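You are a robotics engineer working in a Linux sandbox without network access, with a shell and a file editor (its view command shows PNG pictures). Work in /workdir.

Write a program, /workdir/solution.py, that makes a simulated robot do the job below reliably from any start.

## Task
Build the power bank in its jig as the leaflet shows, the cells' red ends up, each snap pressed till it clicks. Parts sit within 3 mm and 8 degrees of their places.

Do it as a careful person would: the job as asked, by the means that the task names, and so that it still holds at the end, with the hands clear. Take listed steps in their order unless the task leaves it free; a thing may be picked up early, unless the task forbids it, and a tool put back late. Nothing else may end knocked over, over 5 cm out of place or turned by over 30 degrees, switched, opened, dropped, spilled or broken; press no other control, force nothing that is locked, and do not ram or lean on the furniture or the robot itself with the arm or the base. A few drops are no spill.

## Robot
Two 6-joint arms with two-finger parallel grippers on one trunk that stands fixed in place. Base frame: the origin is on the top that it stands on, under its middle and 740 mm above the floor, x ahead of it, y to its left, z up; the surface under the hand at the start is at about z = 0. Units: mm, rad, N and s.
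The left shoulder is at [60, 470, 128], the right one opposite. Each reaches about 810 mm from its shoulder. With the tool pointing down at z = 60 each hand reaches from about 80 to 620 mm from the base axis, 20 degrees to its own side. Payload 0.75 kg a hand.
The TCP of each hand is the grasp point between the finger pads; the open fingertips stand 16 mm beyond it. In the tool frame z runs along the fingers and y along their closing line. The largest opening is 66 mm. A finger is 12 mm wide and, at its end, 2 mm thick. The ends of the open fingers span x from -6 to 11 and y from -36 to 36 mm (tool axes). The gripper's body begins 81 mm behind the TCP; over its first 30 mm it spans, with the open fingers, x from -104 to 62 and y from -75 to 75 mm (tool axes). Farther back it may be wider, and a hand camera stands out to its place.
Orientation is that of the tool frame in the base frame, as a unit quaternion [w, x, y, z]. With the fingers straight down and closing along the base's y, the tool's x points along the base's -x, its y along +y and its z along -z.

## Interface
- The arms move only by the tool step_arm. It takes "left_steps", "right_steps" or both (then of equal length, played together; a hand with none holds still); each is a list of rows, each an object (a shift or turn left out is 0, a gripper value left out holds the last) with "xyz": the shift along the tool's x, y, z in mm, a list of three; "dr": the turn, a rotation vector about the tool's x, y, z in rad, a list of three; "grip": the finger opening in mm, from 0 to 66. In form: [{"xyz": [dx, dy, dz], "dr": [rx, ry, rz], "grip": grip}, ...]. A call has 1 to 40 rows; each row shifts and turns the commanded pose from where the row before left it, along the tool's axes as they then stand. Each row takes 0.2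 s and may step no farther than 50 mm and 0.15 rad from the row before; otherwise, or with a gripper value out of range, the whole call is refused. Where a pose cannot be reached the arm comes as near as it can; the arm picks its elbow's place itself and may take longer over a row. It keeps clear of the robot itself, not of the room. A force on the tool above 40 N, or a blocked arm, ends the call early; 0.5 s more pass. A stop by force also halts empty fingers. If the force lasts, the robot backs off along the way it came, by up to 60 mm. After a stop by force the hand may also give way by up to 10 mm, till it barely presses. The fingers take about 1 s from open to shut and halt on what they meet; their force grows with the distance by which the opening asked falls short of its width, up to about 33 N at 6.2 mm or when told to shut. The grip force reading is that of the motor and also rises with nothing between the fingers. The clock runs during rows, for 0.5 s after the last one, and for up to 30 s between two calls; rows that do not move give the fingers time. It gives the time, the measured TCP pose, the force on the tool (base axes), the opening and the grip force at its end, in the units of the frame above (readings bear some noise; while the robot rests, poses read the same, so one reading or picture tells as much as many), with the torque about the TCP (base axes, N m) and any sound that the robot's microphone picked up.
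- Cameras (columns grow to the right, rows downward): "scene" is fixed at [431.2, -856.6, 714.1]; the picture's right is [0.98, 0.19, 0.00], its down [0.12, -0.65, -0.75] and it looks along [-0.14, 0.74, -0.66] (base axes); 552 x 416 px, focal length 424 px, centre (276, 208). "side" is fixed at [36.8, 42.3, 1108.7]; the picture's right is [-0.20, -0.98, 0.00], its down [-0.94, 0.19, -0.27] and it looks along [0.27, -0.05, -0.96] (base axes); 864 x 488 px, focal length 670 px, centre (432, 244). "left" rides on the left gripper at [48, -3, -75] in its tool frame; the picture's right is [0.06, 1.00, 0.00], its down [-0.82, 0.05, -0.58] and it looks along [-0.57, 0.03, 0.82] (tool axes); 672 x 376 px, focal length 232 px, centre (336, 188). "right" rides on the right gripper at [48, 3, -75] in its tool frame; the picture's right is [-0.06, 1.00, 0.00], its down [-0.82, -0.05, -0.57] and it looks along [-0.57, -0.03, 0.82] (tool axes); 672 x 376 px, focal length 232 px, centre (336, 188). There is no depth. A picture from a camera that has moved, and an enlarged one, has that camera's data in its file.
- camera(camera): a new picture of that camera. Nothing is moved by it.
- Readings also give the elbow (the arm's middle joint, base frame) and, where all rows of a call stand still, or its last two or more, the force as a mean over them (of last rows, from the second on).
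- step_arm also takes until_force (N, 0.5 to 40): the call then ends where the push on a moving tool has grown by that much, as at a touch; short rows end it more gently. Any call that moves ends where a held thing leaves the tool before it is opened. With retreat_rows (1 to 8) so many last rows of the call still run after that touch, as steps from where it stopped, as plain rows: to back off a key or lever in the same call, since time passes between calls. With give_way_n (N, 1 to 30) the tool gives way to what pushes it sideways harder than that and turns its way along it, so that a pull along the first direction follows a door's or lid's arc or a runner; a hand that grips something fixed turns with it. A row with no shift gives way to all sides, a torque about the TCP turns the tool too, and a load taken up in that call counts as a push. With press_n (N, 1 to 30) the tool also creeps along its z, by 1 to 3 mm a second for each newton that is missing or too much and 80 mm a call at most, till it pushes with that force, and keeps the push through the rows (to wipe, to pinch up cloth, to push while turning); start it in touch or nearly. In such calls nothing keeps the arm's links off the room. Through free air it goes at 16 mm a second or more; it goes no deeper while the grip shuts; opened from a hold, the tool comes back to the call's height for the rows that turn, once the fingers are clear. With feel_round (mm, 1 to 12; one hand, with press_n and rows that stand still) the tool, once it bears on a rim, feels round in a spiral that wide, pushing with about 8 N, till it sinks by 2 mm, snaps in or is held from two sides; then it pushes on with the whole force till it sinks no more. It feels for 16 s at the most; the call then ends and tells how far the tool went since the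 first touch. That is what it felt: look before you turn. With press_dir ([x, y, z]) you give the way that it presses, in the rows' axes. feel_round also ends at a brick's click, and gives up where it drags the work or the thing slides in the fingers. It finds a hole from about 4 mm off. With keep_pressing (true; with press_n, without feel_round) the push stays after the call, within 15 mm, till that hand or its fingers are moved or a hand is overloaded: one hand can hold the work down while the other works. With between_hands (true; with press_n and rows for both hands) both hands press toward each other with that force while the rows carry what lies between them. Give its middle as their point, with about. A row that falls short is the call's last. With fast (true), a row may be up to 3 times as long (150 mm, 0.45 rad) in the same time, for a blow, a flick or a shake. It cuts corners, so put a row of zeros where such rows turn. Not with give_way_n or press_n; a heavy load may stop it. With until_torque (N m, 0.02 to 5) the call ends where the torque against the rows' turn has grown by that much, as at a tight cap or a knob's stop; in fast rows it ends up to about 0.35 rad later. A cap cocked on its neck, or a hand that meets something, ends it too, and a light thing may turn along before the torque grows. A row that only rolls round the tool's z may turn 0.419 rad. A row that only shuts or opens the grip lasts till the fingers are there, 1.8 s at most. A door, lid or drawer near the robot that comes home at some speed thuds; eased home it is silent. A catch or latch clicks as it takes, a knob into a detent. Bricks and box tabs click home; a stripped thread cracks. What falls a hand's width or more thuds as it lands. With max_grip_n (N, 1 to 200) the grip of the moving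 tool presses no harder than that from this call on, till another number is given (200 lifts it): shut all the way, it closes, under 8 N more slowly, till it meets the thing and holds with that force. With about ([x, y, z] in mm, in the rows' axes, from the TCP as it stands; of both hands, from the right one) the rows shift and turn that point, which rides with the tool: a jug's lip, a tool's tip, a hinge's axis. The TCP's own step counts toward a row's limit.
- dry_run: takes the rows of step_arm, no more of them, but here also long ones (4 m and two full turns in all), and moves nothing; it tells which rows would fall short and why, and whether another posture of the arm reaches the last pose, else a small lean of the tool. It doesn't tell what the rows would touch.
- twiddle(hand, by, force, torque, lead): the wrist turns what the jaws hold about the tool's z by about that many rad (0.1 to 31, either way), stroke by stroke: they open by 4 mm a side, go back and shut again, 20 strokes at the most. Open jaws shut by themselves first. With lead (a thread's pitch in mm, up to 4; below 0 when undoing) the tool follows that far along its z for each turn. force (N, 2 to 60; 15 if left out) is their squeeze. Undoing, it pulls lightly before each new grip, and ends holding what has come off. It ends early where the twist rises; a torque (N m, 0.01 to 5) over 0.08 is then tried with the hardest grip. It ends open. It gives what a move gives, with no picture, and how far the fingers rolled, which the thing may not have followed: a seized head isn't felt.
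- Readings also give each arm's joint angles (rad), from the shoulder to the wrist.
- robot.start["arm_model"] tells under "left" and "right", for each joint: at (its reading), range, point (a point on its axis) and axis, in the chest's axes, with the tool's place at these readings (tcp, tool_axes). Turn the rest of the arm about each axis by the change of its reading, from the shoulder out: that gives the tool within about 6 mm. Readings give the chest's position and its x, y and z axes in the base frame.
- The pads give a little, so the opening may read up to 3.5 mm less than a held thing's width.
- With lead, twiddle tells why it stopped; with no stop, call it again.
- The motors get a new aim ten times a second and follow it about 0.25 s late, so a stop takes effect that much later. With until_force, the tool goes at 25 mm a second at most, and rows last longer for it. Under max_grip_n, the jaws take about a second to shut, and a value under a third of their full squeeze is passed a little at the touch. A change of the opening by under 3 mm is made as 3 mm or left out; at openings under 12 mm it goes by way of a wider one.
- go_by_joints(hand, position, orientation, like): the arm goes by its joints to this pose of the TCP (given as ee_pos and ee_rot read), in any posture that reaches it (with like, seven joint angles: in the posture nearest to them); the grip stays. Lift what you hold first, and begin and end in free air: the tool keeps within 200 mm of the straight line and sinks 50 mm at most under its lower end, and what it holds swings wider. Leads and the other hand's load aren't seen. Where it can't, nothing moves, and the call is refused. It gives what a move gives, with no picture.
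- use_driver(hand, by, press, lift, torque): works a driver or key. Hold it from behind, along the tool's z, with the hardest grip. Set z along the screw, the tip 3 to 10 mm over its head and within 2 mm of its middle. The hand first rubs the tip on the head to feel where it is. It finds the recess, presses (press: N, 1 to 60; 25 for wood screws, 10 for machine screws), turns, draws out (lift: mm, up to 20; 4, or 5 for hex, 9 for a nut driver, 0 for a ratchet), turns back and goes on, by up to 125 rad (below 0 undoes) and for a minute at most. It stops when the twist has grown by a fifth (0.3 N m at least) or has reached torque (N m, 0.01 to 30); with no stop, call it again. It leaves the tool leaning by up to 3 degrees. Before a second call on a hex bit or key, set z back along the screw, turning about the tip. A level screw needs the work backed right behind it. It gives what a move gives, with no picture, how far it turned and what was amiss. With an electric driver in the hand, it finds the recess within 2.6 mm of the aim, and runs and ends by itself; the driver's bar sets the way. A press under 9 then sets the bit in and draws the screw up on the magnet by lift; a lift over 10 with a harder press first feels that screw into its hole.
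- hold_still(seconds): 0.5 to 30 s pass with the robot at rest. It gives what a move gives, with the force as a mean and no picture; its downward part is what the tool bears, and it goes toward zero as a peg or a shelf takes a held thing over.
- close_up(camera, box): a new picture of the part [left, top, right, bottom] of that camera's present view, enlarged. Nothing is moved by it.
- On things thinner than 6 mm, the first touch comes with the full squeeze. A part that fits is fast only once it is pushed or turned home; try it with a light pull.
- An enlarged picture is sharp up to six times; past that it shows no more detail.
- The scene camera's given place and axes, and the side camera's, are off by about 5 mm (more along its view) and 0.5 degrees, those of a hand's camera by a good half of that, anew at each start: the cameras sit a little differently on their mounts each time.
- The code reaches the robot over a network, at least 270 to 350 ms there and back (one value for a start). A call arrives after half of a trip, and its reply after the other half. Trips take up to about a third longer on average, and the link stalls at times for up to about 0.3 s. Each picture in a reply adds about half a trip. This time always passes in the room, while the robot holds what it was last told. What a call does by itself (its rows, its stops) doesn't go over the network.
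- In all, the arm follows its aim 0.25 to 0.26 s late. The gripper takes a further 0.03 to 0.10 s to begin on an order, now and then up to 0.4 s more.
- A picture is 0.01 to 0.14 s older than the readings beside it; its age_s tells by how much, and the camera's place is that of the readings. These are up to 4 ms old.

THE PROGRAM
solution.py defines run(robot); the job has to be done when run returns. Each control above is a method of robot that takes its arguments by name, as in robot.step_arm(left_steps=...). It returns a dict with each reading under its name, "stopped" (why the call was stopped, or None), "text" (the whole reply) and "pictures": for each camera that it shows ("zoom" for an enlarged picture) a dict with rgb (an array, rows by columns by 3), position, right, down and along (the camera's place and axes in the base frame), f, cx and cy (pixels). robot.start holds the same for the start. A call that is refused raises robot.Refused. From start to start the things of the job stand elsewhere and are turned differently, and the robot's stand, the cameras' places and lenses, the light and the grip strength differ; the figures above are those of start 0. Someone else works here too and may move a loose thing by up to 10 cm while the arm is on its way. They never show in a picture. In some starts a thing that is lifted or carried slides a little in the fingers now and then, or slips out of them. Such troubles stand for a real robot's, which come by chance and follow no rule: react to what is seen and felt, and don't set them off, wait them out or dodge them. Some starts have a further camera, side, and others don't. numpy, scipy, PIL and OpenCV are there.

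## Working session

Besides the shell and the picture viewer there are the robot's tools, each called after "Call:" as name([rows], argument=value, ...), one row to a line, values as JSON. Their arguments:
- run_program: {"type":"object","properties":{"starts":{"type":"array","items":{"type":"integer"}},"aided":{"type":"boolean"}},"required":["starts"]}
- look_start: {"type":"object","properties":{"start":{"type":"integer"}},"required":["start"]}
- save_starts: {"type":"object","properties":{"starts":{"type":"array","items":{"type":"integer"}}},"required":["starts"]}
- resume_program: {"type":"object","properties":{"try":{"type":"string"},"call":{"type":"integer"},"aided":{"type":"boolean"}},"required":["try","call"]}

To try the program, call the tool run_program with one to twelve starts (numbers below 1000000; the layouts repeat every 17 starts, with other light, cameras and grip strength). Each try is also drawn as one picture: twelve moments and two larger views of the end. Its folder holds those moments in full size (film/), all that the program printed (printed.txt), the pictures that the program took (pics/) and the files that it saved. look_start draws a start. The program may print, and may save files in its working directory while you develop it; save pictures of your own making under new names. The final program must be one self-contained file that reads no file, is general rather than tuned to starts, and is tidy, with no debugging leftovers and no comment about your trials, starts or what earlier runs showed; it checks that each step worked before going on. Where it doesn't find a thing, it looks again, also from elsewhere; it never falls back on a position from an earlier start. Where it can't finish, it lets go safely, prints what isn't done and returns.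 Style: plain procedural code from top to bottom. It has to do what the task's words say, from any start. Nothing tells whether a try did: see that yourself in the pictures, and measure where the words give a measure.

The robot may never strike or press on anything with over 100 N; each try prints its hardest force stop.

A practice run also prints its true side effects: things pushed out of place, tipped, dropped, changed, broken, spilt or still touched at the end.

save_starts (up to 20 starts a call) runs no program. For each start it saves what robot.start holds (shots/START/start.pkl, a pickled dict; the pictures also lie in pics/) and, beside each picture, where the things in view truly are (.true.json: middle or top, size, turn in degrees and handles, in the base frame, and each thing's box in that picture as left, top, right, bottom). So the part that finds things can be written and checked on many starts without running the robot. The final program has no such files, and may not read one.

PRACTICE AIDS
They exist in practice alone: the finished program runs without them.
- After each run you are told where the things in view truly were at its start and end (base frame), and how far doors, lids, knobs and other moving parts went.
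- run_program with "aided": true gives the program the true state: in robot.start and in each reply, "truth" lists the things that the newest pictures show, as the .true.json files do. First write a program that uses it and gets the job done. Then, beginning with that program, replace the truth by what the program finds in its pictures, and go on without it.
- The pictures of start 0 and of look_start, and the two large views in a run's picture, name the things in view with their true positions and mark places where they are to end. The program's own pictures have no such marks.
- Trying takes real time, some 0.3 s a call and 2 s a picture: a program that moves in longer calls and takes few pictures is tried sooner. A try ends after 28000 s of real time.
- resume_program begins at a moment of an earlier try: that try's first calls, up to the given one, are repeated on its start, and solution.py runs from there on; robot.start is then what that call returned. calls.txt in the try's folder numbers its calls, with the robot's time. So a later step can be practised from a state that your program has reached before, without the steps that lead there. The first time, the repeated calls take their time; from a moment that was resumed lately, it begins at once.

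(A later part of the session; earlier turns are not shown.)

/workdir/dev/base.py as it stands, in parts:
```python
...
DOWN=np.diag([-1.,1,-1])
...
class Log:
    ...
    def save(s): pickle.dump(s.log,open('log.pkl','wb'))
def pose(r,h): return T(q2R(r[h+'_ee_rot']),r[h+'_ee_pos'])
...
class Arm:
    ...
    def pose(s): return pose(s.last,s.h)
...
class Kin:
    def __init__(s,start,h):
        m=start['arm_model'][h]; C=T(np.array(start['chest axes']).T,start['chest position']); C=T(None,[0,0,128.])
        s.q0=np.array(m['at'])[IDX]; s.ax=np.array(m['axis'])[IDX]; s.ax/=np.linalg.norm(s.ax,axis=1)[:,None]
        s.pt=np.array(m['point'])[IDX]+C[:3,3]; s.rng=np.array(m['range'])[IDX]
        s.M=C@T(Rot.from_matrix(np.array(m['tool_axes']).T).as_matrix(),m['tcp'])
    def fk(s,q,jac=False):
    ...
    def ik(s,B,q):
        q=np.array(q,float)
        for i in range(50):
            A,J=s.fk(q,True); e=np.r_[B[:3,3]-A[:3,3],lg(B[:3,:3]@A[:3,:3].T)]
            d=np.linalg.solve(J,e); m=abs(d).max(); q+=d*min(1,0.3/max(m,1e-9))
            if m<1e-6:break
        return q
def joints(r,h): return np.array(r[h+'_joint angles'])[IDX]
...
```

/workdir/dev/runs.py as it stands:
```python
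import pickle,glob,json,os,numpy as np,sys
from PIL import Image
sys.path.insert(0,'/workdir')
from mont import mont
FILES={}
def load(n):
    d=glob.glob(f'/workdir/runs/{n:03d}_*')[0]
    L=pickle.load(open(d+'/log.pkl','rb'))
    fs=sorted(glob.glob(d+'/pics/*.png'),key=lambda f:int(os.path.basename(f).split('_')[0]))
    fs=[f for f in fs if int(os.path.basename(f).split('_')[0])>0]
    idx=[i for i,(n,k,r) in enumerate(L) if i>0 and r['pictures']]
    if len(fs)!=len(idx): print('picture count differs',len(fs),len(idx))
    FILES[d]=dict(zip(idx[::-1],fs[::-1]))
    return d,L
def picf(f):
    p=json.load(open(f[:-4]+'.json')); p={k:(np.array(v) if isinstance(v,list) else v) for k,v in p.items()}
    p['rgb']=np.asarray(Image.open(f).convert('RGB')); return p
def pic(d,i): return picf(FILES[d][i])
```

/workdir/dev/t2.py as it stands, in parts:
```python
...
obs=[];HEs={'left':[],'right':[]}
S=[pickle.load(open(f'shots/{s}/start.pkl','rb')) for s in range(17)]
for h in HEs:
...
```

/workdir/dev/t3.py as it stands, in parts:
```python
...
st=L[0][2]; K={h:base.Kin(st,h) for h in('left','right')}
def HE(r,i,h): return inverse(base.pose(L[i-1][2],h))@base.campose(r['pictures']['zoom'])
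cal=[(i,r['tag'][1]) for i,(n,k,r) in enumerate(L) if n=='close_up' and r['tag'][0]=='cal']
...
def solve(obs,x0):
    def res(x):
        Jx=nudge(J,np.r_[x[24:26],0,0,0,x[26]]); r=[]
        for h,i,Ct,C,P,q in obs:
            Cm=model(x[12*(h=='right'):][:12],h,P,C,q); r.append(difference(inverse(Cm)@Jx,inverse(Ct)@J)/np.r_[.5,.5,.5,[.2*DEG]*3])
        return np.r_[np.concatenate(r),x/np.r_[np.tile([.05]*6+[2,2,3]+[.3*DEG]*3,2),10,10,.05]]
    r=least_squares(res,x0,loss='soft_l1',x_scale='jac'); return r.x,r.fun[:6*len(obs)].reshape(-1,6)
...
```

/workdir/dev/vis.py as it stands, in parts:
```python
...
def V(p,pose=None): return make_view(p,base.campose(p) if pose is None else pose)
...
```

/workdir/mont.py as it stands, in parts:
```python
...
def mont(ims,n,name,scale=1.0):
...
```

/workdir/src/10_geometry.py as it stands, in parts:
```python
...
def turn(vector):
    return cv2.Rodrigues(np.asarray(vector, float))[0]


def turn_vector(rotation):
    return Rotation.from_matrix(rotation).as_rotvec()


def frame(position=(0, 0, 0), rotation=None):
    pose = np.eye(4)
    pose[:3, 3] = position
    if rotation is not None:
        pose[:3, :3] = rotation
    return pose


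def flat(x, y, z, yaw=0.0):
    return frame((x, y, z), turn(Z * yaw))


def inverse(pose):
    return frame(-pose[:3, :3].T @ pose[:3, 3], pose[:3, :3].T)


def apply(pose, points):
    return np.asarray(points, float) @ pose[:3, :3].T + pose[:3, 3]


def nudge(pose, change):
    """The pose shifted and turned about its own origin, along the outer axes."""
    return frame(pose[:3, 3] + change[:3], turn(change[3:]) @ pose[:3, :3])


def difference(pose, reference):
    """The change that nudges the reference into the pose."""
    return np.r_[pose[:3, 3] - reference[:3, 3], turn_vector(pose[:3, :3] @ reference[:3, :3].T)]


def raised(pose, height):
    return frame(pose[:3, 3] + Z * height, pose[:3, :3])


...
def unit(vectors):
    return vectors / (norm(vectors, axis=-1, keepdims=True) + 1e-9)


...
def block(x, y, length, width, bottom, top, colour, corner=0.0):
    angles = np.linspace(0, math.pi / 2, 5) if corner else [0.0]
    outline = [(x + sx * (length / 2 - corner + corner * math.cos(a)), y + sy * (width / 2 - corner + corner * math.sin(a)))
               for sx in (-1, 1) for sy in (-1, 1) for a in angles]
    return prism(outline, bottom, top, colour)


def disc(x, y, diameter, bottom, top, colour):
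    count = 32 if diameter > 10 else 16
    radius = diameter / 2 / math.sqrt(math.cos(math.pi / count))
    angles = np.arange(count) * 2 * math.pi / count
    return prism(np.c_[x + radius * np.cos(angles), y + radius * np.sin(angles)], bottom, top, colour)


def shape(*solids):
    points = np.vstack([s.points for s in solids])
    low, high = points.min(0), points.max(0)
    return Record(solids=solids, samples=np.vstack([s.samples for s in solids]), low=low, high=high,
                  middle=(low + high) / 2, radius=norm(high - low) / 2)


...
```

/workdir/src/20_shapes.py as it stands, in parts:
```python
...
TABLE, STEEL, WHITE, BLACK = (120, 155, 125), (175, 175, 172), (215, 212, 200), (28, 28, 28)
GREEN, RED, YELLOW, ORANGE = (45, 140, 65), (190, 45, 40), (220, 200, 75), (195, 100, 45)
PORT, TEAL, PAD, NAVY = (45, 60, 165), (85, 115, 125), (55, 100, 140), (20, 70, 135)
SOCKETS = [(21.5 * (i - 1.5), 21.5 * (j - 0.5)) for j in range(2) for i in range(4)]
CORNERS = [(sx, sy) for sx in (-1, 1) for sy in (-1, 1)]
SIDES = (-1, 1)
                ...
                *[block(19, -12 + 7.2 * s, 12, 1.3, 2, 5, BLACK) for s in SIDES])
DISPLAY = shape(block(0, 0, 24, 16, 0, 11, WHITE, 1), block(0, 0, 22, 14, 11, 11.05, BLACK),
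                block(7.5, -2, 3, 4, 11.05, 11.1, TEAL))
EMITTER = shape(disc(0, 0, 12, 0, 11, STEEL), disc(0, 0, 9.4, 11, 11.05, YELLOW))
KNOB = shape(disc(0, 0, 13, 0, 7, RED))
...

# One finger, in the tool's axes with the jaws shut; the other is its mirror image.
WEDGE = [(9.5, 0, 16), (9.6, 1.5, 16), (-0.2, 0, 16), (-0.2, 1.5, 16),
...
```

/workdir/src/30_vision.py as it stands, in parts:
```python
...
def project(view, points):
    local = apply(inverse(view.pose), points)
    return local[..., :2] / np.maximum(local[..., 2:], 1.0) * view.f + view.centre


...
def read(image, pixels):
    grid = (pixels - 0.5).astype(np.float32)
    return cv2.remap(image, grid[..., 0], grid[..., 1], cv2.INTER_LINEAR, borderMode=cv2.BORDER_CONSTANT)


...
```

View /workdir/view/a.png

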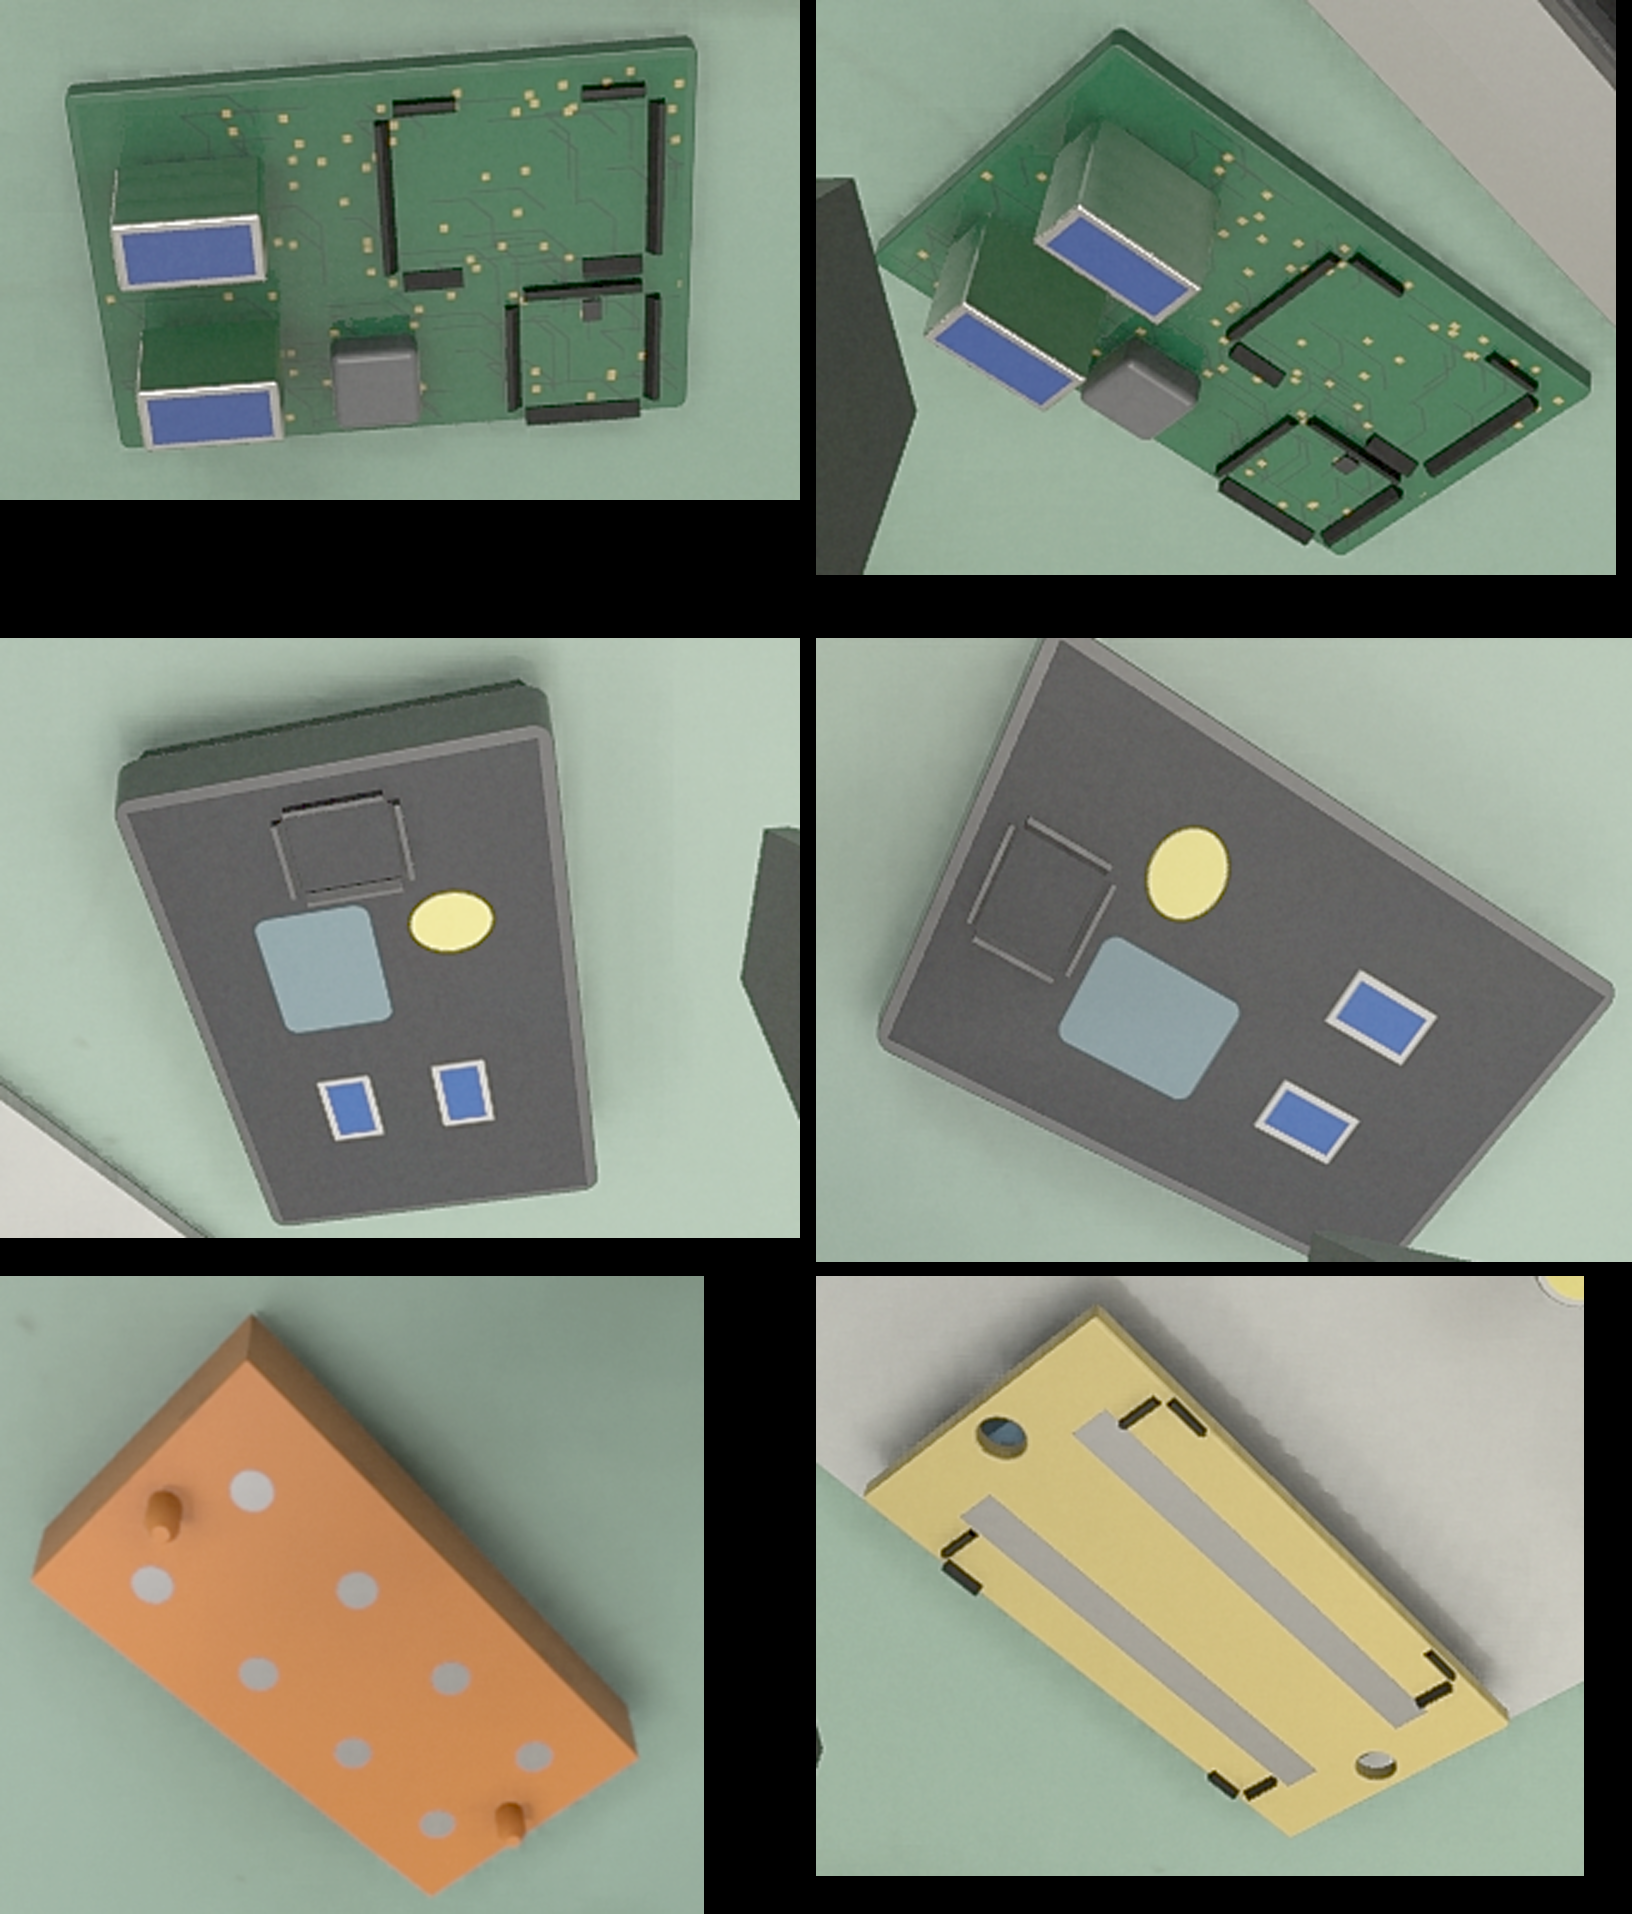

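```bash
cd /workdir; python3 - <<'E'
s=open('src/20_shapes.py').read()
a=s.index('UPPER = '); b=s.index('DISPLAY = ')
s=s[:a]+'''UPPER = shape(block(0, 0, 90, 47, 0, 15, ORANGE), *[disc(x, y, 6.2, 15, 15.05, STEEL) for x, y in SOCKETS],
              *[disc(39 * s, 0, 5, 15, 21, ORANGE) for s in SIDES])
PLATE = shape(block(0, 0, 88, 44, 0, 3, YELLOW), *[block(0, 10.75 * s, 68, 6, 3, 3.05, (150, 148, 145)) for s in SIDES],
              *[disc(39 * s, 0, 6.6, 3, 3.05, (90, 85, 75)) for s in SIDES],
              *[block(31.1 * sx, 17 * sy, 1.3, 6, 3, 4.6, BLACK) for sx, sy in CORNERS],
              *[block(27 * sx, 21.1 * sy, 6, 1.3, 3, 4.6, BLACK) for sx, sy in CORNERS])
CIRCUIT = shape(block(0, 0, 60, 40, 0, 2.2, (28, 85, 48)),
                *[block(-19, 9 * s, 13.8, 7, 2.2, 14.7, (50, 85, 60)) for s in SIDES],
                *[block(-19, 9 * s, 13.8, 7, 14.7, 14.75, STEEL) for s in SIDES],
                *[block(-19, 9 * s, 12, 5.3, 14.75, 14.8, PORT) for s in SIDES],
                block(-2.4, -12.5, 8.5, 8.5, 2.2, 6.3, (72, 72, 72)),
                *[block(13 + 13.1 * s, 7, 1.3, 16, 2.2, 3.8, BLACK) for s in SIDES],
                *[block(13 + 9 * sx, 7 + 9.1 * sy, 6, 1.3, 2.2, 3.8, BLACK) for sx, sy in CORNERS],
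                *[block(19 + 7.1 * s, -12, 1.3, 12, 2.2, 3.8, BLACK) for s in SIDES],
                *[block(19, -12 + 7.1 * s, 12, 1.3, 2.2, 3.8, BLACK) for s in SIDES])
'''+s[b:]
a=s.index('CAP = '); b=s.index('# One finger')
s=s[:a]+'''CAP = shape(block(0, 0, 94.6, 51.6, 0, 7, BLACK), block(0, 0, 100, 57, 7, 15, (42, 42, 42), 2),
            *[block(-19, 9 * s, 15.3, 8.2, 15, 15.05, STEEL) for s in SIDES],
            *[block(-19, 9 * s, 12.4, 5.8, 15.05, 15.1, PORT) for s in SIDES],
            block(13, 7, 24, 16, 15, 15.05, TEAL, 2), disc(19, -12, 11, 15, 15.05, YELLOW))

'''+s[b:]
s=s.replace('disc(0, 0, 9.4, 11, 11.05, YELLOW)','disc(0, 0, 10, 11, 11.05, YELLOW)')
open('src/20_shapes.py','w').write(s)
E
cat > dev/t4.py <<'E'
exec(open('/workdir/dev/vis.py').read())
d,L=load(6); st=L[0][2]
for h in ('right','left'):
    K=base.Kin(st,h); cmd=base.pose(st,h); qc=K.ik(cmd,base.joints(st,h)); q=qc.copy(); rows=[]
    half=np.array([3,21,9,3,5.5,4])*1e-3; play=qc.copy(); ok=True
    for n,k,r in L[1:]:
        if n!='step_arm' or h+'_steps' not in k: continue
        for row in k[h+'_steps']:
            cmd=cmd@frame(row.get('xyz',(0,0,0)),turn(row.get('dr',(0,0,0)))); qc=K.ik(cmd,qc); play=np.clip(play,qc-half,qc+half)
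        q=K.ik(base.pose(r,h),base.joints(r,h))
        if 'out of reach' in r['text']: print('reach'); break
        A,Jm=K.fk(q,True)
        rows.append((np.round((qc-play)/half,1),(qc-q)*1e3,Jm[2,:]))
    print(h,len(rows))
    for j in range(6):
        for s in (1,-1):
            a=np.array([(r[1][j],r[2][j]) for r in rows if r[0][j]==s])
            if len(a)>3:
                A=np.c_[np.ones(len(a)),a[:,1]/100]; c=np.linalg.lstsq(A,a[:,0],rcond=None)[0]
                print(j,s,len(a),'mean %.1f sd %.2f'%(a[:,0].mean(),a[:,0].std()),'fit',c,'res %.2f'%(a[:,0]-A@c).std(),'lever',a[:,1].min().round(),a[:,1].max().round())
E
python3 dev/t4.py; ls runs/004*/ runs/005*/
```

```text
reach
right 3
reach
left 37
0 1 11 mean 0.9 sd 3.21 fit [0.91 0.  ] res 3.21 lever -0.0 -0.0
0 -1 21 mean -2.4 sd 1.94 fit [-2.42  0.  ] res 1.94 lever -0.0 -0.0
1 1 16 mean 391.1 sd 442.59 fit [-462.26 -174.77] res 433.84 lever -550.0 -325.0
1 -1 15 mean 313.8 sd 376.12 fit [-391.16 -161.28] res 311.53 lever -553.0 -158.0
2 1 15 mean -804.4 sd 791.75 fit [-1914.95  -362.74] res 789.05 lever -335.0 -277.0
2 -1 21 mean -527.7 sd 825.98 fit [3696.19 1469.45] res 795.47 lever -323.0 -263.0
3 1 15 mean 18.9 sd 26.53 fit [17.13 59.25] res 23.57 lever -53.0 29.0
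3 -1 13 mean -11.4 sd 30.99 fit [-1.4 61.9] res 28.77 lever -49.0 3.0
4 1 22 mean 313.5 sd 420.34 fit [313.48   0.62] res 420.34 lever -13.0 31.0
4 -1 14 mean 340.5 sd 403.11 fit [332.03 -57.26] res 402.99 lever -49.0 7.0
5 1 20 mean 11.3 sd 60.79 fit [     17.84 -608090.32] res 59.39 lever -0.0 0.0
5 -1 16 mean -18.2 sd 57.93 fit [    -14.06 -233929.61] res 57.62 lever -0.0 0.0
runs/004_start4/:
calls.txt
film
film.png
log.pkl
pics
printed.txt
solution.py

runs/005_start4/:
calls.txt
film
film.png
log.pkl
pics
printed.txt
solution.py
```

```bash
cd /workdir; cat > dev/t4.py <<'E'
exec(open('/workdir/dev/vis.py').read())
ims=[]
for s in range(17):
    st=pickle.load(open(f'shots/{s}/start.pkl','rb')); 
    cam='side' if 'side' in st['pictures'] else 'scene'
    th={t['name']:t for t in json.load(open(f'shots/{s}/pics/000_scene.true.json'))['things']}
    t=th['contact plate']; P=flat(t['centre'][0],t['centre'][1],0,t['yaw']*DEG+math.pi/2); v=V(st['pictures'][cam])
    gx,gy=np.meshgrid(np.arange(400,-400,-2.),np.arange(800,-350,-2.),indexing='ij')
    pts=apply(P,np.stack([gx,gy,gx*0],-1)); im=read(v.rgb,project(v,pts)).astype(np.uint8).copy()
    cv2.putText(im,str(s),(5,25),0,1,(255,255,0),2); ims.append(im)
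    print(s,cam,t['centre'],t['yaw'],[apply(inverse(P),th[n]['centre']).round()[:2] for n in ('charge display','torch emitter') if n in th])
mont(ims[:16],4,'view/a.png',.85)
E
python3 dev/t4.py
```

```text
0 side [339.0, -266.0, 14.0] -84.0 [array([-74.,  32.]), array([-74., -18.])]
1 side [310.0, -294.0, 14.0] -89.0 [array([-73.,  31.]), array([-73., -19.])]
2 side [287.0, -161.0, 14.0] -58.0 [array([-73.,  32.]), array([-74., -19.])]
3 side [266.0, -216.0, 14.0] -90.0 [array([-74.,  32.]), array([-74., -18.])]
4 side [352.0, -144.0, 14.0] -86.0 [array([-75.,  31.]), array([-74., -18.])]
5 side [284.0, -223.0, 14.0] -116.0 [array([-74.,  31.]), array([-74., -19.])]
6 side [274.0, -246.0, 14.0] -81.0 [array([-74.,  32.]), array([-75., -19.])]
7 side [266.0, -216.0, 14.0] -90.0 [array([-74.,  32.]), array([-74., -18.])]
8 side [299.0, -227.0, 14.0] -91.0 [array([-75.,  31.]), array([-74., -19.])]
9 side [316.0, -166.0, 14.0] -90.0 [array([-74.,  32.]), array([-74., -18.])]
10 side [375.0, -260.0, 14.0] -91.0 [array([-75.,  31.]), array([-74., -19.])]
11 side [366.0, -216.0, 14.0] -90.0 [array([-74.,  32.]), array([-74., -18.])]
12 side [366.0, -216.0, 14.0] -90.0 [array([-74.,  32.]), array([-74., -18.])]
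13 side [314.0, -286.0, 14.0] -87.0 [array([-73.,  32.]), array([-73., -18.])]
14 side [300.0, -248.0, 14.0] -85.0 [array([-74.,  31.]), array([-74., -19.])]
15 side [367.0, -98.0, 14.0] -90.0 [array([-74.,  31.]), array([-74., -19.])]
16 side [337.0, -95.0, 14.0] -90.0 [array([-73.,  32.]), array([-74., -18.])]
```

View /workdir/view/a.png

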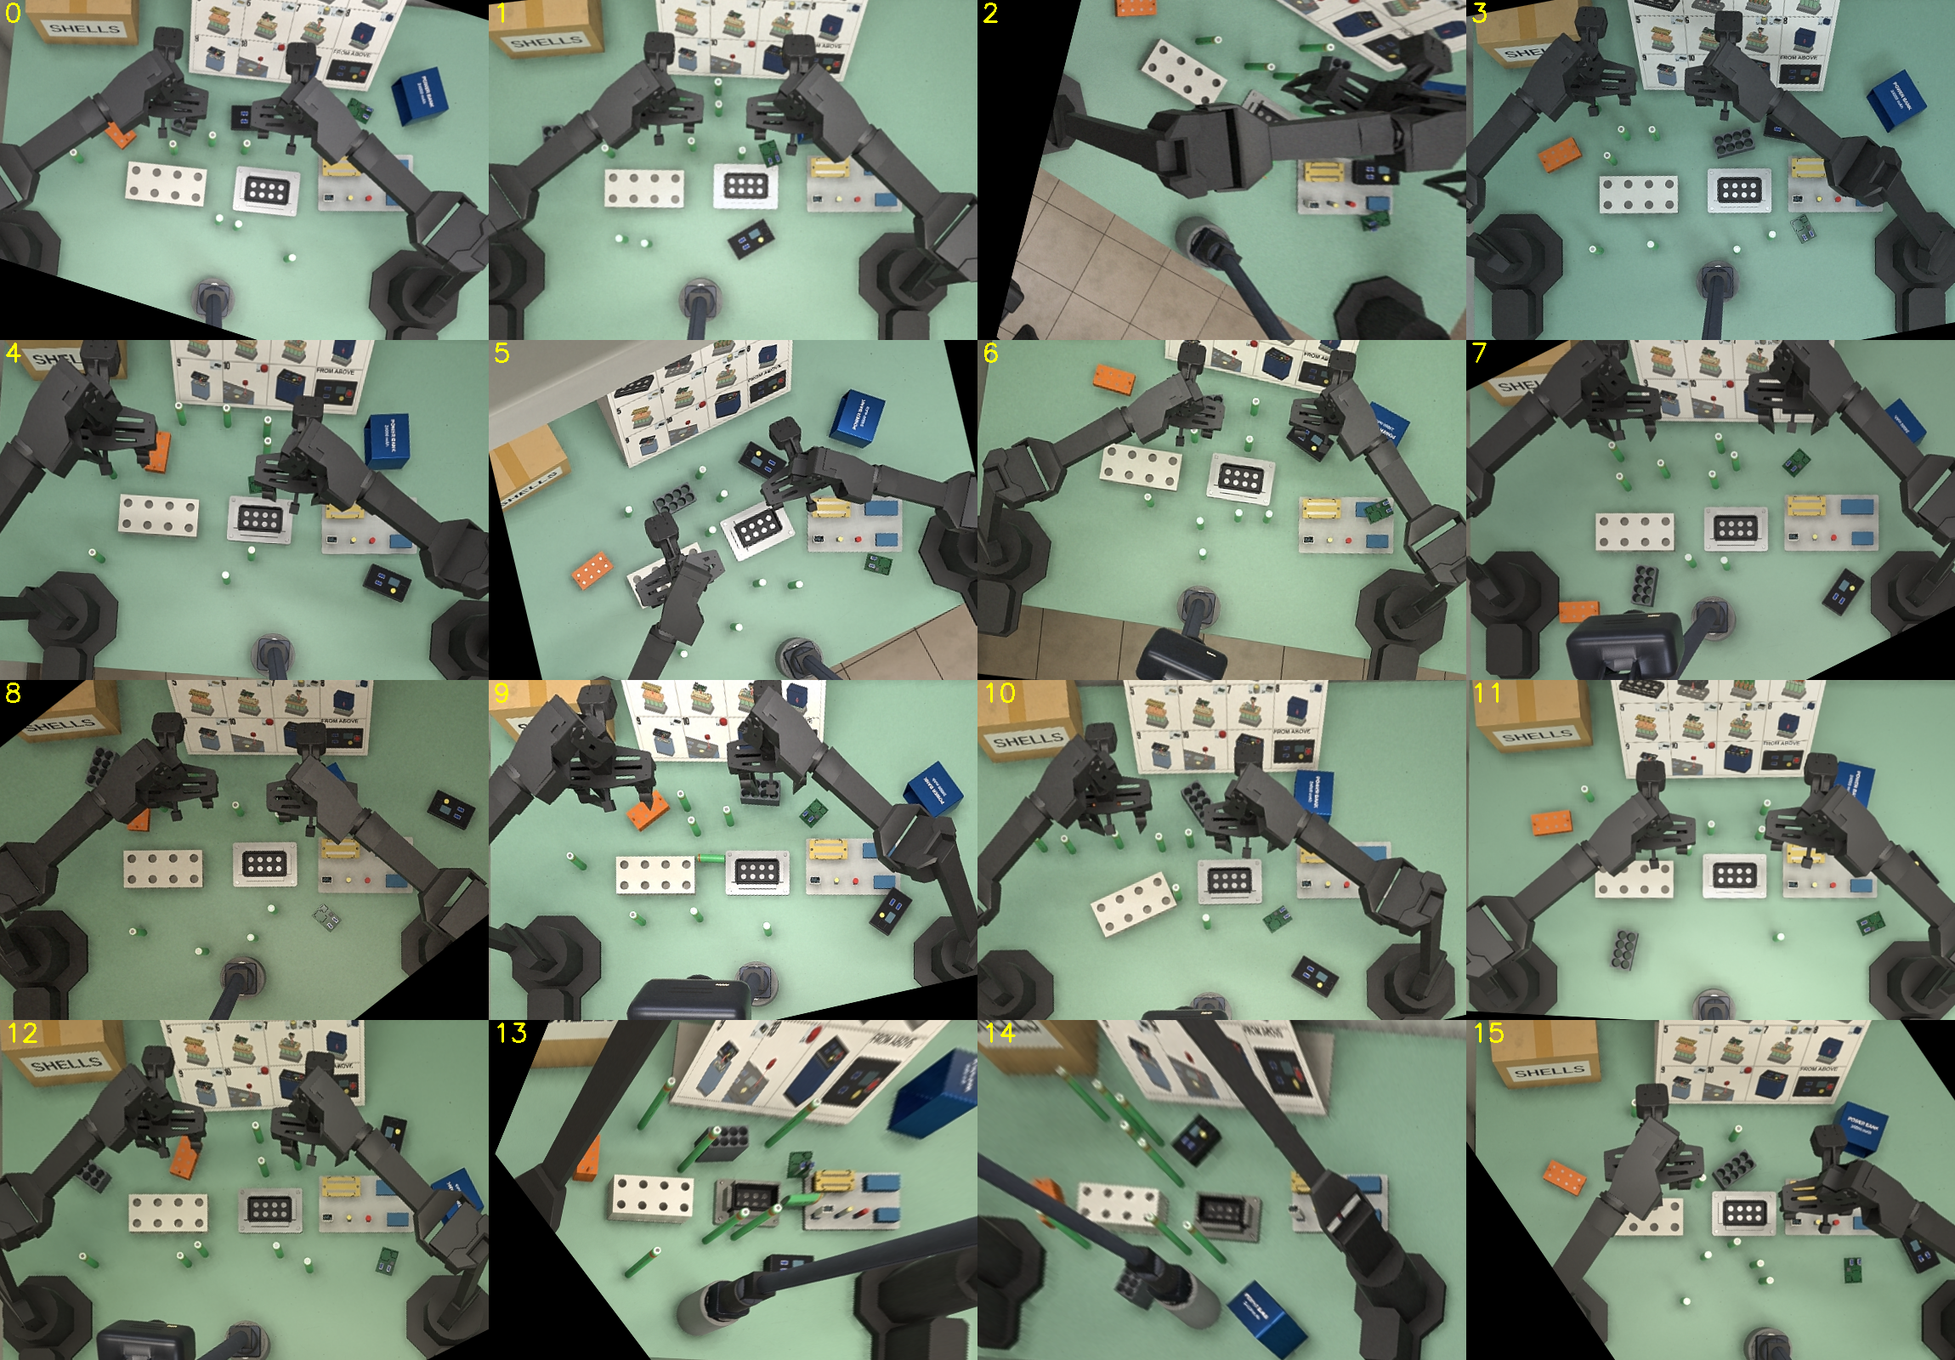

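```bash
cd /workdir; cat > dev/t4.py <<'E'
exec(open('/workdir/dev/vis.py').read())
d,L=load(6); st=L[0][2]
r=L[17][2]; print({k:v for k,v in r.items() if k not in('truth',)}); r=L[18][2]; print({k:v for k,v in r.items() if k not in('truth',)})
print(st['arm_model']['right']); print(st.keys())
d,L=load(5)
for i,(n,k,r) in enumerate(L):
    if n not in('step_arm','start'): print(i,n,k if n!='dry_run' else '',r['text'][:200].replace('\n',' '))
E
python3 dev/t4.py | cut -c1-2500
```

```text
{'stopped': None, 'text': "t: 19.5\nleft_ee_pos: [200.4, 399.5, 298.0]\nleft_ee_rot: [0.0, 0.0, 1.0, 0.0]\nleft_force: [2.2, -1.5, 1.6]\nleft_mean force: [2.11, -1.07, 0.68]\nleft_wrist_torque: [-0.04, -0.11, 0.01]\nleft_opening: 66.0\nleft_gripper_force: 0.0\nleft_joint angles: [0.464, -0.628, 0.0, 1.888, 0.0, 1.883, 0.464]\nleft_elbow: [-54.9, 527.0, 406.1]\nright_ee_pos: [191.7, 15.0, 152.6]\nright_ee_rot: [0.111, -0.419, 0.9, 0.043]\nright_force: [2.4, 10.2, 1.3]\nright_mean force: [2.31, 9.89, 1.31]\nright_wrist_torque: [-0.23, 0.05, -0.06]\nright_opening: 66.0\nright_gripper_force: 0.1\nright_joint angles: [1.354, 0.37, 0.0, 1.333, -0.131, 1.236, 0.513]\nright_elbow: [95.1, -310.2, 386.1]\nright joints allow a turn about the tool's z of: [2.443, -3.491]\nchest position: [0.1, -0.0, 128.0]\nchest axes: [[1.0, 0.0, 0.0], [0.0, 1.0, 0.0], [0.0, 0.0, 1.0]]", 't': 19.5, 'left_ee_pos': [200.4, 399.5, 298.0], 'left_ee_rot': [0.0, 0.0, 1.0, 0.0], 'left_force': [2.2, -1.5, 1.6], 'left_mean force': [2.11, -1.07, 0.68], 'left_wrist_torque': [-0.04, -0.11, 0.01], 'left_opening': 66.0, 'left_gripper_force': 0.0, 'left_joint angles': [0.464, -0.628, 0.0, 1.888, 0.0, 1.883, 0.464], 'left_elbow': [-54.9, 527.0, 406.1], 'right_ee_pos': [191.7, 15.0, 152.6], 'right_ee_rot': [0.111, -0.419, 0.9, 0.043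], 'right_force': [2.4, 10.2, 1.3], 'right_mean force': [2.31, 9.89, 1.31], 'right_wrist_torque': [-0.23, 0.05, -0.06], 'right_opening': 66.0, 'right_gripper_force': 0.1, 'right_joint angles': [1.354, 0.37, 0.0, 1.333, -0.131, 1.236, 0.513], 'right_elbow': [95.1, -310.2, 386.1], "right joints allow a turn about the tool's z of": [2.443, -3.491], 'chest position': [0.1, -0.0, 128.0], 'chest axes': [[1.0, 0.0, 0.0], [0.0, 1.0, 0.0], [0.0, 0.0, 1.0]], 'pictures': {}, 'tag': ('hand', 'round cell', 1), 'wall': 1798423161.0048835}
{'stopped': None, 'text': '3.69 times; it has an f, cx and cy of its own', '3.69 times; it has an f, cx and cy of its own': '', 'pictures': {'zoom': {'position': array([146.4, -31.7, 214.2]), 'right': array([-0.73,  0.69, -0.  ]), 'down': array([0.45, 0.48, 0.75]), 'along': array([ 0.52,  0.55, -0.66]), 'f': 853.9, 'cx': 299.1, 'cy': 401.8, 'age_s': 0.104}}, 'tag': ('hand', 'round cell', 1), 'wall': 1798423161.6598039}
{'at': [1.10479, 0.62745, 0.0, 0.68487, 0.0007, 1.84516, 1.10235], 'range': [[-3.05433, 3.05433], [-1.81514, 1.22173], [0.0, 0.0], [0.03491, 3.10669], [-3.05433, 3.05433], [-1.8326, 2.19911], [-3.05433, 3.05433]], 'point': [[60.0, -470.0, -48.0], [60.0, -470.0, 0.0], [60.0, -470.0, 0.0], [160.8, -269.6, 207.9], [247.7, -96.9, 259.1], [291.1, -10.5, 284.6], [290.3, -11.9, 179.9]], 'axis': [[0.0, 0.0, 1.0], [-0.8933, 0.4494, 0.0], [0.0, 0.0, 0.0], [-0.8933, 0.4494, 0.0], [0.4345, 0.8637, 0.2556], [-0.8934, 0.4492, 0.0007], [-0.0077, -0.0138, -0.9999]], 'slides': [False, False, False, False, False, False, False], 'tcp': [289.7, -13.3, 84.9], 'tool_axes': [[-1.0, -0.0018, 0.0069], [-0.0019, 0.9999, -0.0138], [-0.0069, -0.0138, -0.9999]]}
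dict_keys(['stopped', 'text', 't', 'left_ee_pos', 'left_ee_rot', 'left_force', 'left_wrist_torque', 'left_opening', 'left_gripper_force', 'left_joint angles', 'left_elbow', 'right_ee_pos', 'right_ee_rot', 'right_force', 'right_wrist_torque', 'right_opening', 'right_gripper_force', 'right_joint angles', 'right_elbow', 'chest position', 'chest axes', 'truth', 'pictures', 'arm_model', 'tag', 'wall'])
123 hold_still {'seconds': 3} t: 134.7 left_ee_pos: [248.7, 401.7, 298.9] left_ee_rot: [0.001, 0.0, 1.0, -0.002] left_force: [-0.2, -0.3, -0.9] left_mean force: [0.19, -0.12, -0.13] left_wrist_torque: [0.0, -0.01, -0.02] left_open
124 hold_still {'seconds': 3} t: 138.6 left_ee_pos: [248.7, 401.7, 299.0] left_ee_rot: [0.001, 0.0, 1.0, -0.002] left_force: [-0.6, 0.1, -0.2] left_mean force: [0.16, -0.21, 0.06] left_wrist_torque: [0.0, -0.02, 0.03] left_opening
125 hold_still {'seconds': 3} t: 142.4 left_ee_pos: [248.7, 401.7, 299.0] left_ee_rot: [0.001, 0.0, 1.0, -0.002] left_force: [-0.3, -0.3, -0.8] left_mean force: [0.18, -0.3, 0.18] left_wrist_torque: [0.01, 0.03, 0.04] left_opening
127 camera {'camera': 'right'} taken
128 close_up {'camera': 'right', 'box': [168, 0, 504, 188]} 2.00 times; it has an f, cx and cy of its own
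```

```bash
cd /workdir; cat > src/40_arm.py <<'E'

# ---------------------------------------------------------------- the arms
# The joints are read with a fixed error each (offsets) and stop short of their command by their friction (lag).

JOINTS = [0, 1, 3, 4, 5, 6]
USUAL_LAG = {1: np.array([3, 14, 12, 3, 3, 4]) / 1000, -1: np.array([-3, -28, -6, -3, -8, -4]) / 1000}


def read_pose(reply, name):
    w, x, y, z = reply[name + "_ee_rot"]
    return frame(reply[name + "_ee_pos"], Rotation.from_quat([x, y, z, w]).as_matrix())


def squared_up(columns):
    return Rotation.from_matrix(np.array(columns, float).T).as_matrix()


def camera_pose(picture):
    return frame(picture["position"], squared_up([picture["right"], picture["down"], picture["along"]]))


def make_arm(robot, name):
    model, picture = robot.start["arm_model"][name], robot.start["pictures"][name]
    chest = np.array(robot.start["chest position"])
    arm = Record(robot=robot, name=name, zero=np.array(model["at"])[JOINTS], limits=np.array(model["range"])[JOINTS],
                 axes=unit(np.array(model["axis"])[JOINTS]), points=np.array(model["point"])[JOINTS] + chest,
                 tool=frame(chest + model["tcp"], squared_up(model["tool_axes"])),
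                 offsets=np.zeros(6), flange=np.eye(4), lens=picture, held=None, grip=66.0, command=None,
                 side=np.ones(6), lag={side: lag.copy() for side, lag in USUAL_LAG.items()})
    arm.joints = arm.zero.copy()
    arm.told_mount = inverse(read_pose(robot.start, name)) @ camera_pose(picture)
    arm.mount = arm.told_mount.copy()
    take_readings(arm, robot.start)
    return arm


def chain(arm, joints):
    """The tool's pose, and the axis and a point of each joint."""
    motion, axes, points = np.eye(4), np.empty((6, 3)), np.empty((6, 3))
    for k in range(6):
        axes[k], points[k] = motion[:3, :3] @ arm.axes[k], apply(motion, arm.points[k])
        rotation = turn(arm.axes[k] * (joints[k] - arm.zero[k]))
        motion = motion @ frame(arm.points[k] - rotation @ arm.points[k], rotation)
    return motion @ arm.tool, axes, points


def jacobian_of(pose, axes, points):
    return np.vstack([np.cross(axes, pose[:3, 3] - points).T, axes.T])


def solve_joints(arm, pose, near):
    """The joint angles for a pose, found from those nearby; None if there are none."""
    joints = np.array(near, float)
    for _ in range(30):
        now, axes, points = chain(arm, joints)
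        step = np.linalg.solve(jacobian_of(now, axes, points) + 1e-9 * np.eye(6), difference(pose, now))
        joints += step * min(1, 0.5 / (abs(step).max() + 1e-12))
        if abs(step).max() < 1e-4:
            return joints
    return None


def tool_at(arm, joints):
    """Where the tool truly is when the joints read like this."""
    return chain(arm, joints + arm.offsets)[0] @ arm.flange


def tool_of(arm):
    return tool_at(arm, arm.joints)


def joints_for(arm, pose, near=None):
    """The readings that put the tool truly at a pose; None if they lie at the edge of the arm's range or beyond."""
    pose = pose @ inverse(arm.flange)
    if near is None:
        wrist = apply(pose, -200 * Z) - arm.points[1]
        if norm(wrist) > 600:
            return None
        joints = solve_joints(arm, pose, [math.atan2(wrist[1], wrist[0]), 0.2, 1.3, 0, 1.5, 0])
        if joints is not None:
            joints[5] = (joints[5] - arm.offsets[5] + math.pi) % (2 * math.pi) - math.pi + arm.offsets[5]
    else:
        joints = solve_joints(arm, pose, near + arm.offsets)
    if joints is None:
        return None
    joints -= arm.offsets
    inside = (joints > arm.limits[:, 0] + 0.06).all() and (joints < arm.limits[:, 1] - 0.06).all()
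    return joints if inside and joints[2] > 0.3 and joints[4] > 0.25 else None


def take_readings(arm, reply):
    angles = np.array(reply[arm.name + "_joint angles"])[JOINTS]
    joints = solve_joints(arm, read_pose(reply, arm.name), angles)
    arm.joints = angles if joints is None else joints
    arm.opening = reply[arm.name + "_opening"]
    arm.reply = reply


def rows_between(start, goal):
    shift, rotation = goal[:3, 3] - start[:3, 3], turn_vector(start[:3, :3].T @ goal[:3, :3])
    count = max(1, math.ceil(norm(shift) / 48), math.ceil(norm(rotation) / 0.145))
    return [{"xyz": (shift @ start[:3, :3] @ turn(rotation * k / count) / count).tolist(), "dr": (rotation / count).tolist()}
            for k in range(count)]


def play(arm, rows, **options):
    """Sends rows to the arm; False if the arm did not run them as told."""
    for first in range(0, len(rows), 40):
        reply = arm.robot.step_arm(**{arm.name + "_steps": rows[first:first + 40]}, **options)
        take_readings(arm, reply)
        if reply["stopped"] or "out of reach" in reply["text"]:
            arm.command = None
            return False
    return True


def regain_command(arm):
    """Gives the arm an absolute aim, so that later rows start from a known command."""
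    pose = chain(arm, arm.joints)[0]
    x, y, z, w = Rotation.from_matrix(pose[:3, :3]).as_quat()
    like = np.insert(arm.joints, 2, 0.0).tolist()
    take_readings(arm, arm.robot.go_by_joints(hand=arm.name, position=pose[:3, 3].tolist(), orientation=[w, x, y, z], like=like))
    arm.command = pose


def follow(arm, path, grip=None, learn=True, **options):
    """Runs through a list of joint readings, commanding each joint ahead of its aim by its lag."""
    if arm.command is None:
        regain_command(arm)
    begin = before = arm.joints
    command, rows = solve_joints(arm, arm.command, begin), []
    for joints in path:
        moving = abs(joints - before) > 3e-4
        side = np.where(moving, np.sign(joints - before), arm.side)
        lag = np.where(side > 0, arm.lag[1], arm.lag[-1])
        slack = np.where(moving, 0.85 * lag + 0.15 * (command - before), command - before)
        stages = [before + slack] if abs(before + slack - command).max() > 0.004 and len(path) and norm(joints - before) < 0.08 else []
        command = joints + np.where(moving, lag, command - before)
        for stage in stages + [command]:
            goal = chain(arm, stage)[0]
            rows += rows_between(arm.command, goal)
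            arm.command = goal
        arm.side, before = side, joints
    if grip is not None:
        rows[0]["grip"] = arm.grip = grip
    if not play(arm, rows + [{}], **options):
        return False
    if learn:
        lag = command - arm.joints
        for k in range(6):
            if lag[k] * arm.side[k] > 0 and abs(before[k] - begin[k]) > 3e-4:
                arm.lag[arm.side[k]][k] = lag[k]
    arm.last_command = command
    return True


def straight_path(arm, start, goal, near, stride):
    """Joint readings along a straight line of the tool; None if it leaves the arm's range."""
    change = difference(goal, start)
    count = max(1, math.ceil(norm(change[:3]) / stride), math.ceil(norm(change[3:]) / 0.12))
    path = []
    for k in range(1, count + 1):
        near = joints_for(arm, nudge(start, change * k / count), near)
        if near is None:
            return None
        path.append(near)
    return path


def joint_path(arm, start, goal):
    """Joint readings along an even swing of all joints."""
    poses = [tool_at(arm, start + (goal - start) * share) for share in np.linspace(0, 1, 7)]
    steps = np.array([difference(b, a) for a, b in zip(poses, poses[1:])])
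    count = math.ceil(6 * max(norm(steps[:, :3], axis=1).max() / 40, norm(steps[:, 3:], axis=1).max() / 0.135, 0.1))
    return [start + (goal - start) * k / count for k in range(1, count + 1)]
E
cat > build.py <<'E'
import sys,glob
parts=[open(f).read() for f in sorted(glob.glob('/workdir/src/*.py'))]
if len(sys.argv)>1: parts+=[open('/workdir/dev/'+n+'.py').read() for n in sys.argv[1:]]
open('/workdir/solution.py','w').write('\n'.join(p.rstrip('\n')+'\n' for p in parts))
E
cat > dev/e1.py <<'E'
import sys,pickle,time; sys.path.insert(0,'/workdir/dev')
import base
np.set_printoptions(precision=2,suppress=True,linewidth=200)
def run(robot):
    robot=base.Log(robot); rec=[]
    try: main(robot,rec)
    finally: robot.save(); pickle.dump(rec,open('rec.pkl','wb'))
def main(robot,rec):
    A={h:make_arm(robot,h) for h in('left','right')}; rng=np.random.default_rng(1); t0=time.time()
    def go(a,path,tag):
        q0=a.joints.copy(); ok=follow(a,path); e=difference(tool_of(a),tool_at(a,path[-1]))
        rec.append((a.name,tag,ok,q0,path[-1],a.joints.copy(),a.last_command.copy(),a.side.copy(),e))
    for h,s in(('left',1),('right',-1)):
        a=A[h]; go(a,joint_path(a,a.joints,joints_for(a,frame((250,400*s,300),DOWN))),'park')
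    a=A['right']
    for i in range(12):
        while True:
            P=frame((rng.uniform(150,400),rng.uniform(-400,80),rng.uniform(170,200)),turn(Z*rng.uniform(-2,2))@turn(Y*rng.uniform(-.3,.3))@DOWN); q=joints_for(a,P)
            if q is not None and joints_for(a,raised(P,-50)) is not None: break
        go(a,joint_path(a,a.joints,q),'travel')
        P=raised(P,-15); go(a,straight_path(a,tool_of(a),P,a.joints,8),'down')
        for k in range(2):
            P=nudge(P,np.r_[rng.normal(0,1,2),0,0,0,0]); go(a,straight_path(a,tool_of(a),P,a.joints,8),'fine')
        P=raised(P,-15); go(a,straight_path(a,tool_of(a),P,a.joints,5),'down2')
        P=raised(P,30); go(a,straight_path(a,tool_of(a),P,a.joints,15),'up')
    print('wall',time.time()-t0,t0,'t',a.reply['t'])
E
python3 build.py e1
```

```text
(no output)
```

Call:
run_program(starts=[3,6], aided=true)

```text
start 3: the program ran to its end; ended at 148 s after 76 calls; force stops 0; side effects: none; picture: runs/007_start3/film.png
truly, at the start (base frame, mm): round cell middle [74.0, -43.0, 33.0], turned -25.0 degrees; round cell middle [285.0, 246.0, 33.0], turned -76.0 degrees; round cell middle [343.0, 215.0, 33.0], turned 156.0 degrees; round cell middle [410.0, 284.0, 33.0], turned -147.0 degrees; round cell middle [342.0, 145.0, 33.0], turned -58.0 degrees; round cell middle [75.0, 280.0, 33.0], turned -18.0 degrees; round cell middle [86.0, 150.0, 33.0], turned 118.0 degrees; round cell middle [107.0, -123.0, 33.0], turned 145.0 degrees; lower cell spacer middle [325.0, -37.0, 13.0], turned 104.0 degrees; upper cell spacer middle [300.0, 371.0, 11.0], turned 117.0 degrees; contact plate middle [266.0, -216.0, 14.0], turned -90.0 degrees; charging circuit middle [125.0, -200.0, 8.0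], turned 29.0 degrees; charge display middle [192.0, -184.0, 18.0], turned -90.0 degrees; torch emitter middle [192.0, -234.0, 18.0], turned -90.0 degrees; blue sleeve middle [413.0, -410.0, 28.0], turned 31.0 degrees; top cap middle [361.0, -160.0, 8.0], turned -101.0 degrees
truly, at the end (base frame, mm): round cell middle [74.0, -43.0, 33.0], turned -25.0 degrees; round cell middle [285.0, 246.0, 33.0], turned -76.0 degrees; round cell middle [343.0, 215.0, 33.0], turned 156.0 degrees; round cell middle [410.0, 284.0, 33.0], turned -147.0 degrees; round cell middle [342.0, 145.0, 33.0], turned -58.0 degrees; round cell middle [75.0, 280.0, 33.0], turned -18.0 degrees; round cell middle [86.0, 150.0, 33.0], turned 118.0 degrees; round cell middle [107.0, -123.0, 33.0], turned 145.0 degrees; lower cell spacer middle [325.0, -37.0, 13.0], turned 104.0 degrees; upper cell spacer middle [300.0, 371.0, 11.0], turned 117.0 degrees; contact plate middle [266.0, -216.0, 14.0], turned -90.0 degrees; charging circuit middle [125.0, -200.0, 8.0], turned 29.0 degrees; charge display middle [192.0, -184.0, 18.0], turned -90.0 degrees; torch emitter middle [192.0, -234.0, 18.0], turned -90.0 degrees; blue sleeve middle [413.0, -410.0, 28.0], turned 31.0 degrees; top cap middle [361.0, -160.0, 8.0], turned -101.0 degrees
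wall 79.32198762893677 1798424308.6741576 t 147.9

start 6: the program ran to its end; ended at 147 s after 76 calls; force stops 0; side effects: none; picture: runs/007_start6/film.png
truly, at the start (base frame, mm): round cell middle [192.0, 27.0, 33.0], turned -38.0 degrees; round cell middle [391.0, -55.0, 33.0], turned 104.0 degrees; round cell middle [227.0, 151.0, 33.0], turned 27.0 degrees; round cell middle [123.0, 10.0, 33.0], turned 61.0 degrees; round cell middle [391.0, 72.0, 33.0], turned 80.0 degrees; round cell middle [223.0, -57.0, 33.0], turned 105.0 degrees; round cell middle [476.0, -55.0, 33.0], turned -179.0 degrees; round cell middle [231.0, -124.0, 33.0], turned -88.0 degrees; lower cell spacer middle [464.0, 61.0, 13.0], turned -78.0 degrees; upper cell spacer middle [497.0, 279.0, 11.0], turned -97.0 degrees; contact plate middle [274.0, -246.0, 14.0], turned -81.0 degrees; charging circuit middle [289.0, -379.0, 20.0], turned 124.0 degrees; charge display middle [196.0, -226.0, 18.0], turned -81.0 degrees; torch emitter middle [203.0, -276.0, 18.0], turned -81.0 degrees; blue sleeve middle [464.0, -347.0, 28.0], turned -110.0 degrees; top cap middle [430.0, -195.0, 8.0], turned -117.0 degrees
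truly, at the end (base frame, mm): round cell middle [192.0, 27.0, 33.0], turned -38.0 degrees; round cell middle [391.0, -55.0, 33.0], turned 104.0 degrees; round cell middle [227.0, 151.0, 33.0], turned 27.0 degrees; round cell middle [123.0, 10.0, 33.0], turned 61.0 degrees; round cell middle [391.0, 72.0, 33.0], turned 80.0 degrees; round cell middle [223.0, -57.0, 33.0], turned 105.0 degrees; round cell middle [476.0, -55.0, 33.0], turned -179.0 degrees; round cell middle [231.0, -124.0, 33.0], turned -88.0 degrees; lower cell spacer middle [464.0, 61.0, 13.0], turned -78.0 degrees; upper cell spacer middle [497.0, 279.0, 11.0], turned -97.0 degrees; contact plate middle [274.0, -246.0, 14.0], turned -81.0 degrees; charging circuit middle [289.0, -379.0, 20.0], turned 124.0 degrees; charge display middle [196.0, -226.0, 18.0], turned -81.0 degrees; torch emitter middle [203.0, -276.0, 18.0], turned -81.0 degrees; blue sleeve middle [464.0, -347.0, 28.0], turned -110.0 degrees; top cap middle [430.0, -195.0, 8.0], turned -117.0 degrees
wall 75.53210592269897 1798424308.8635752 t 147.1
```

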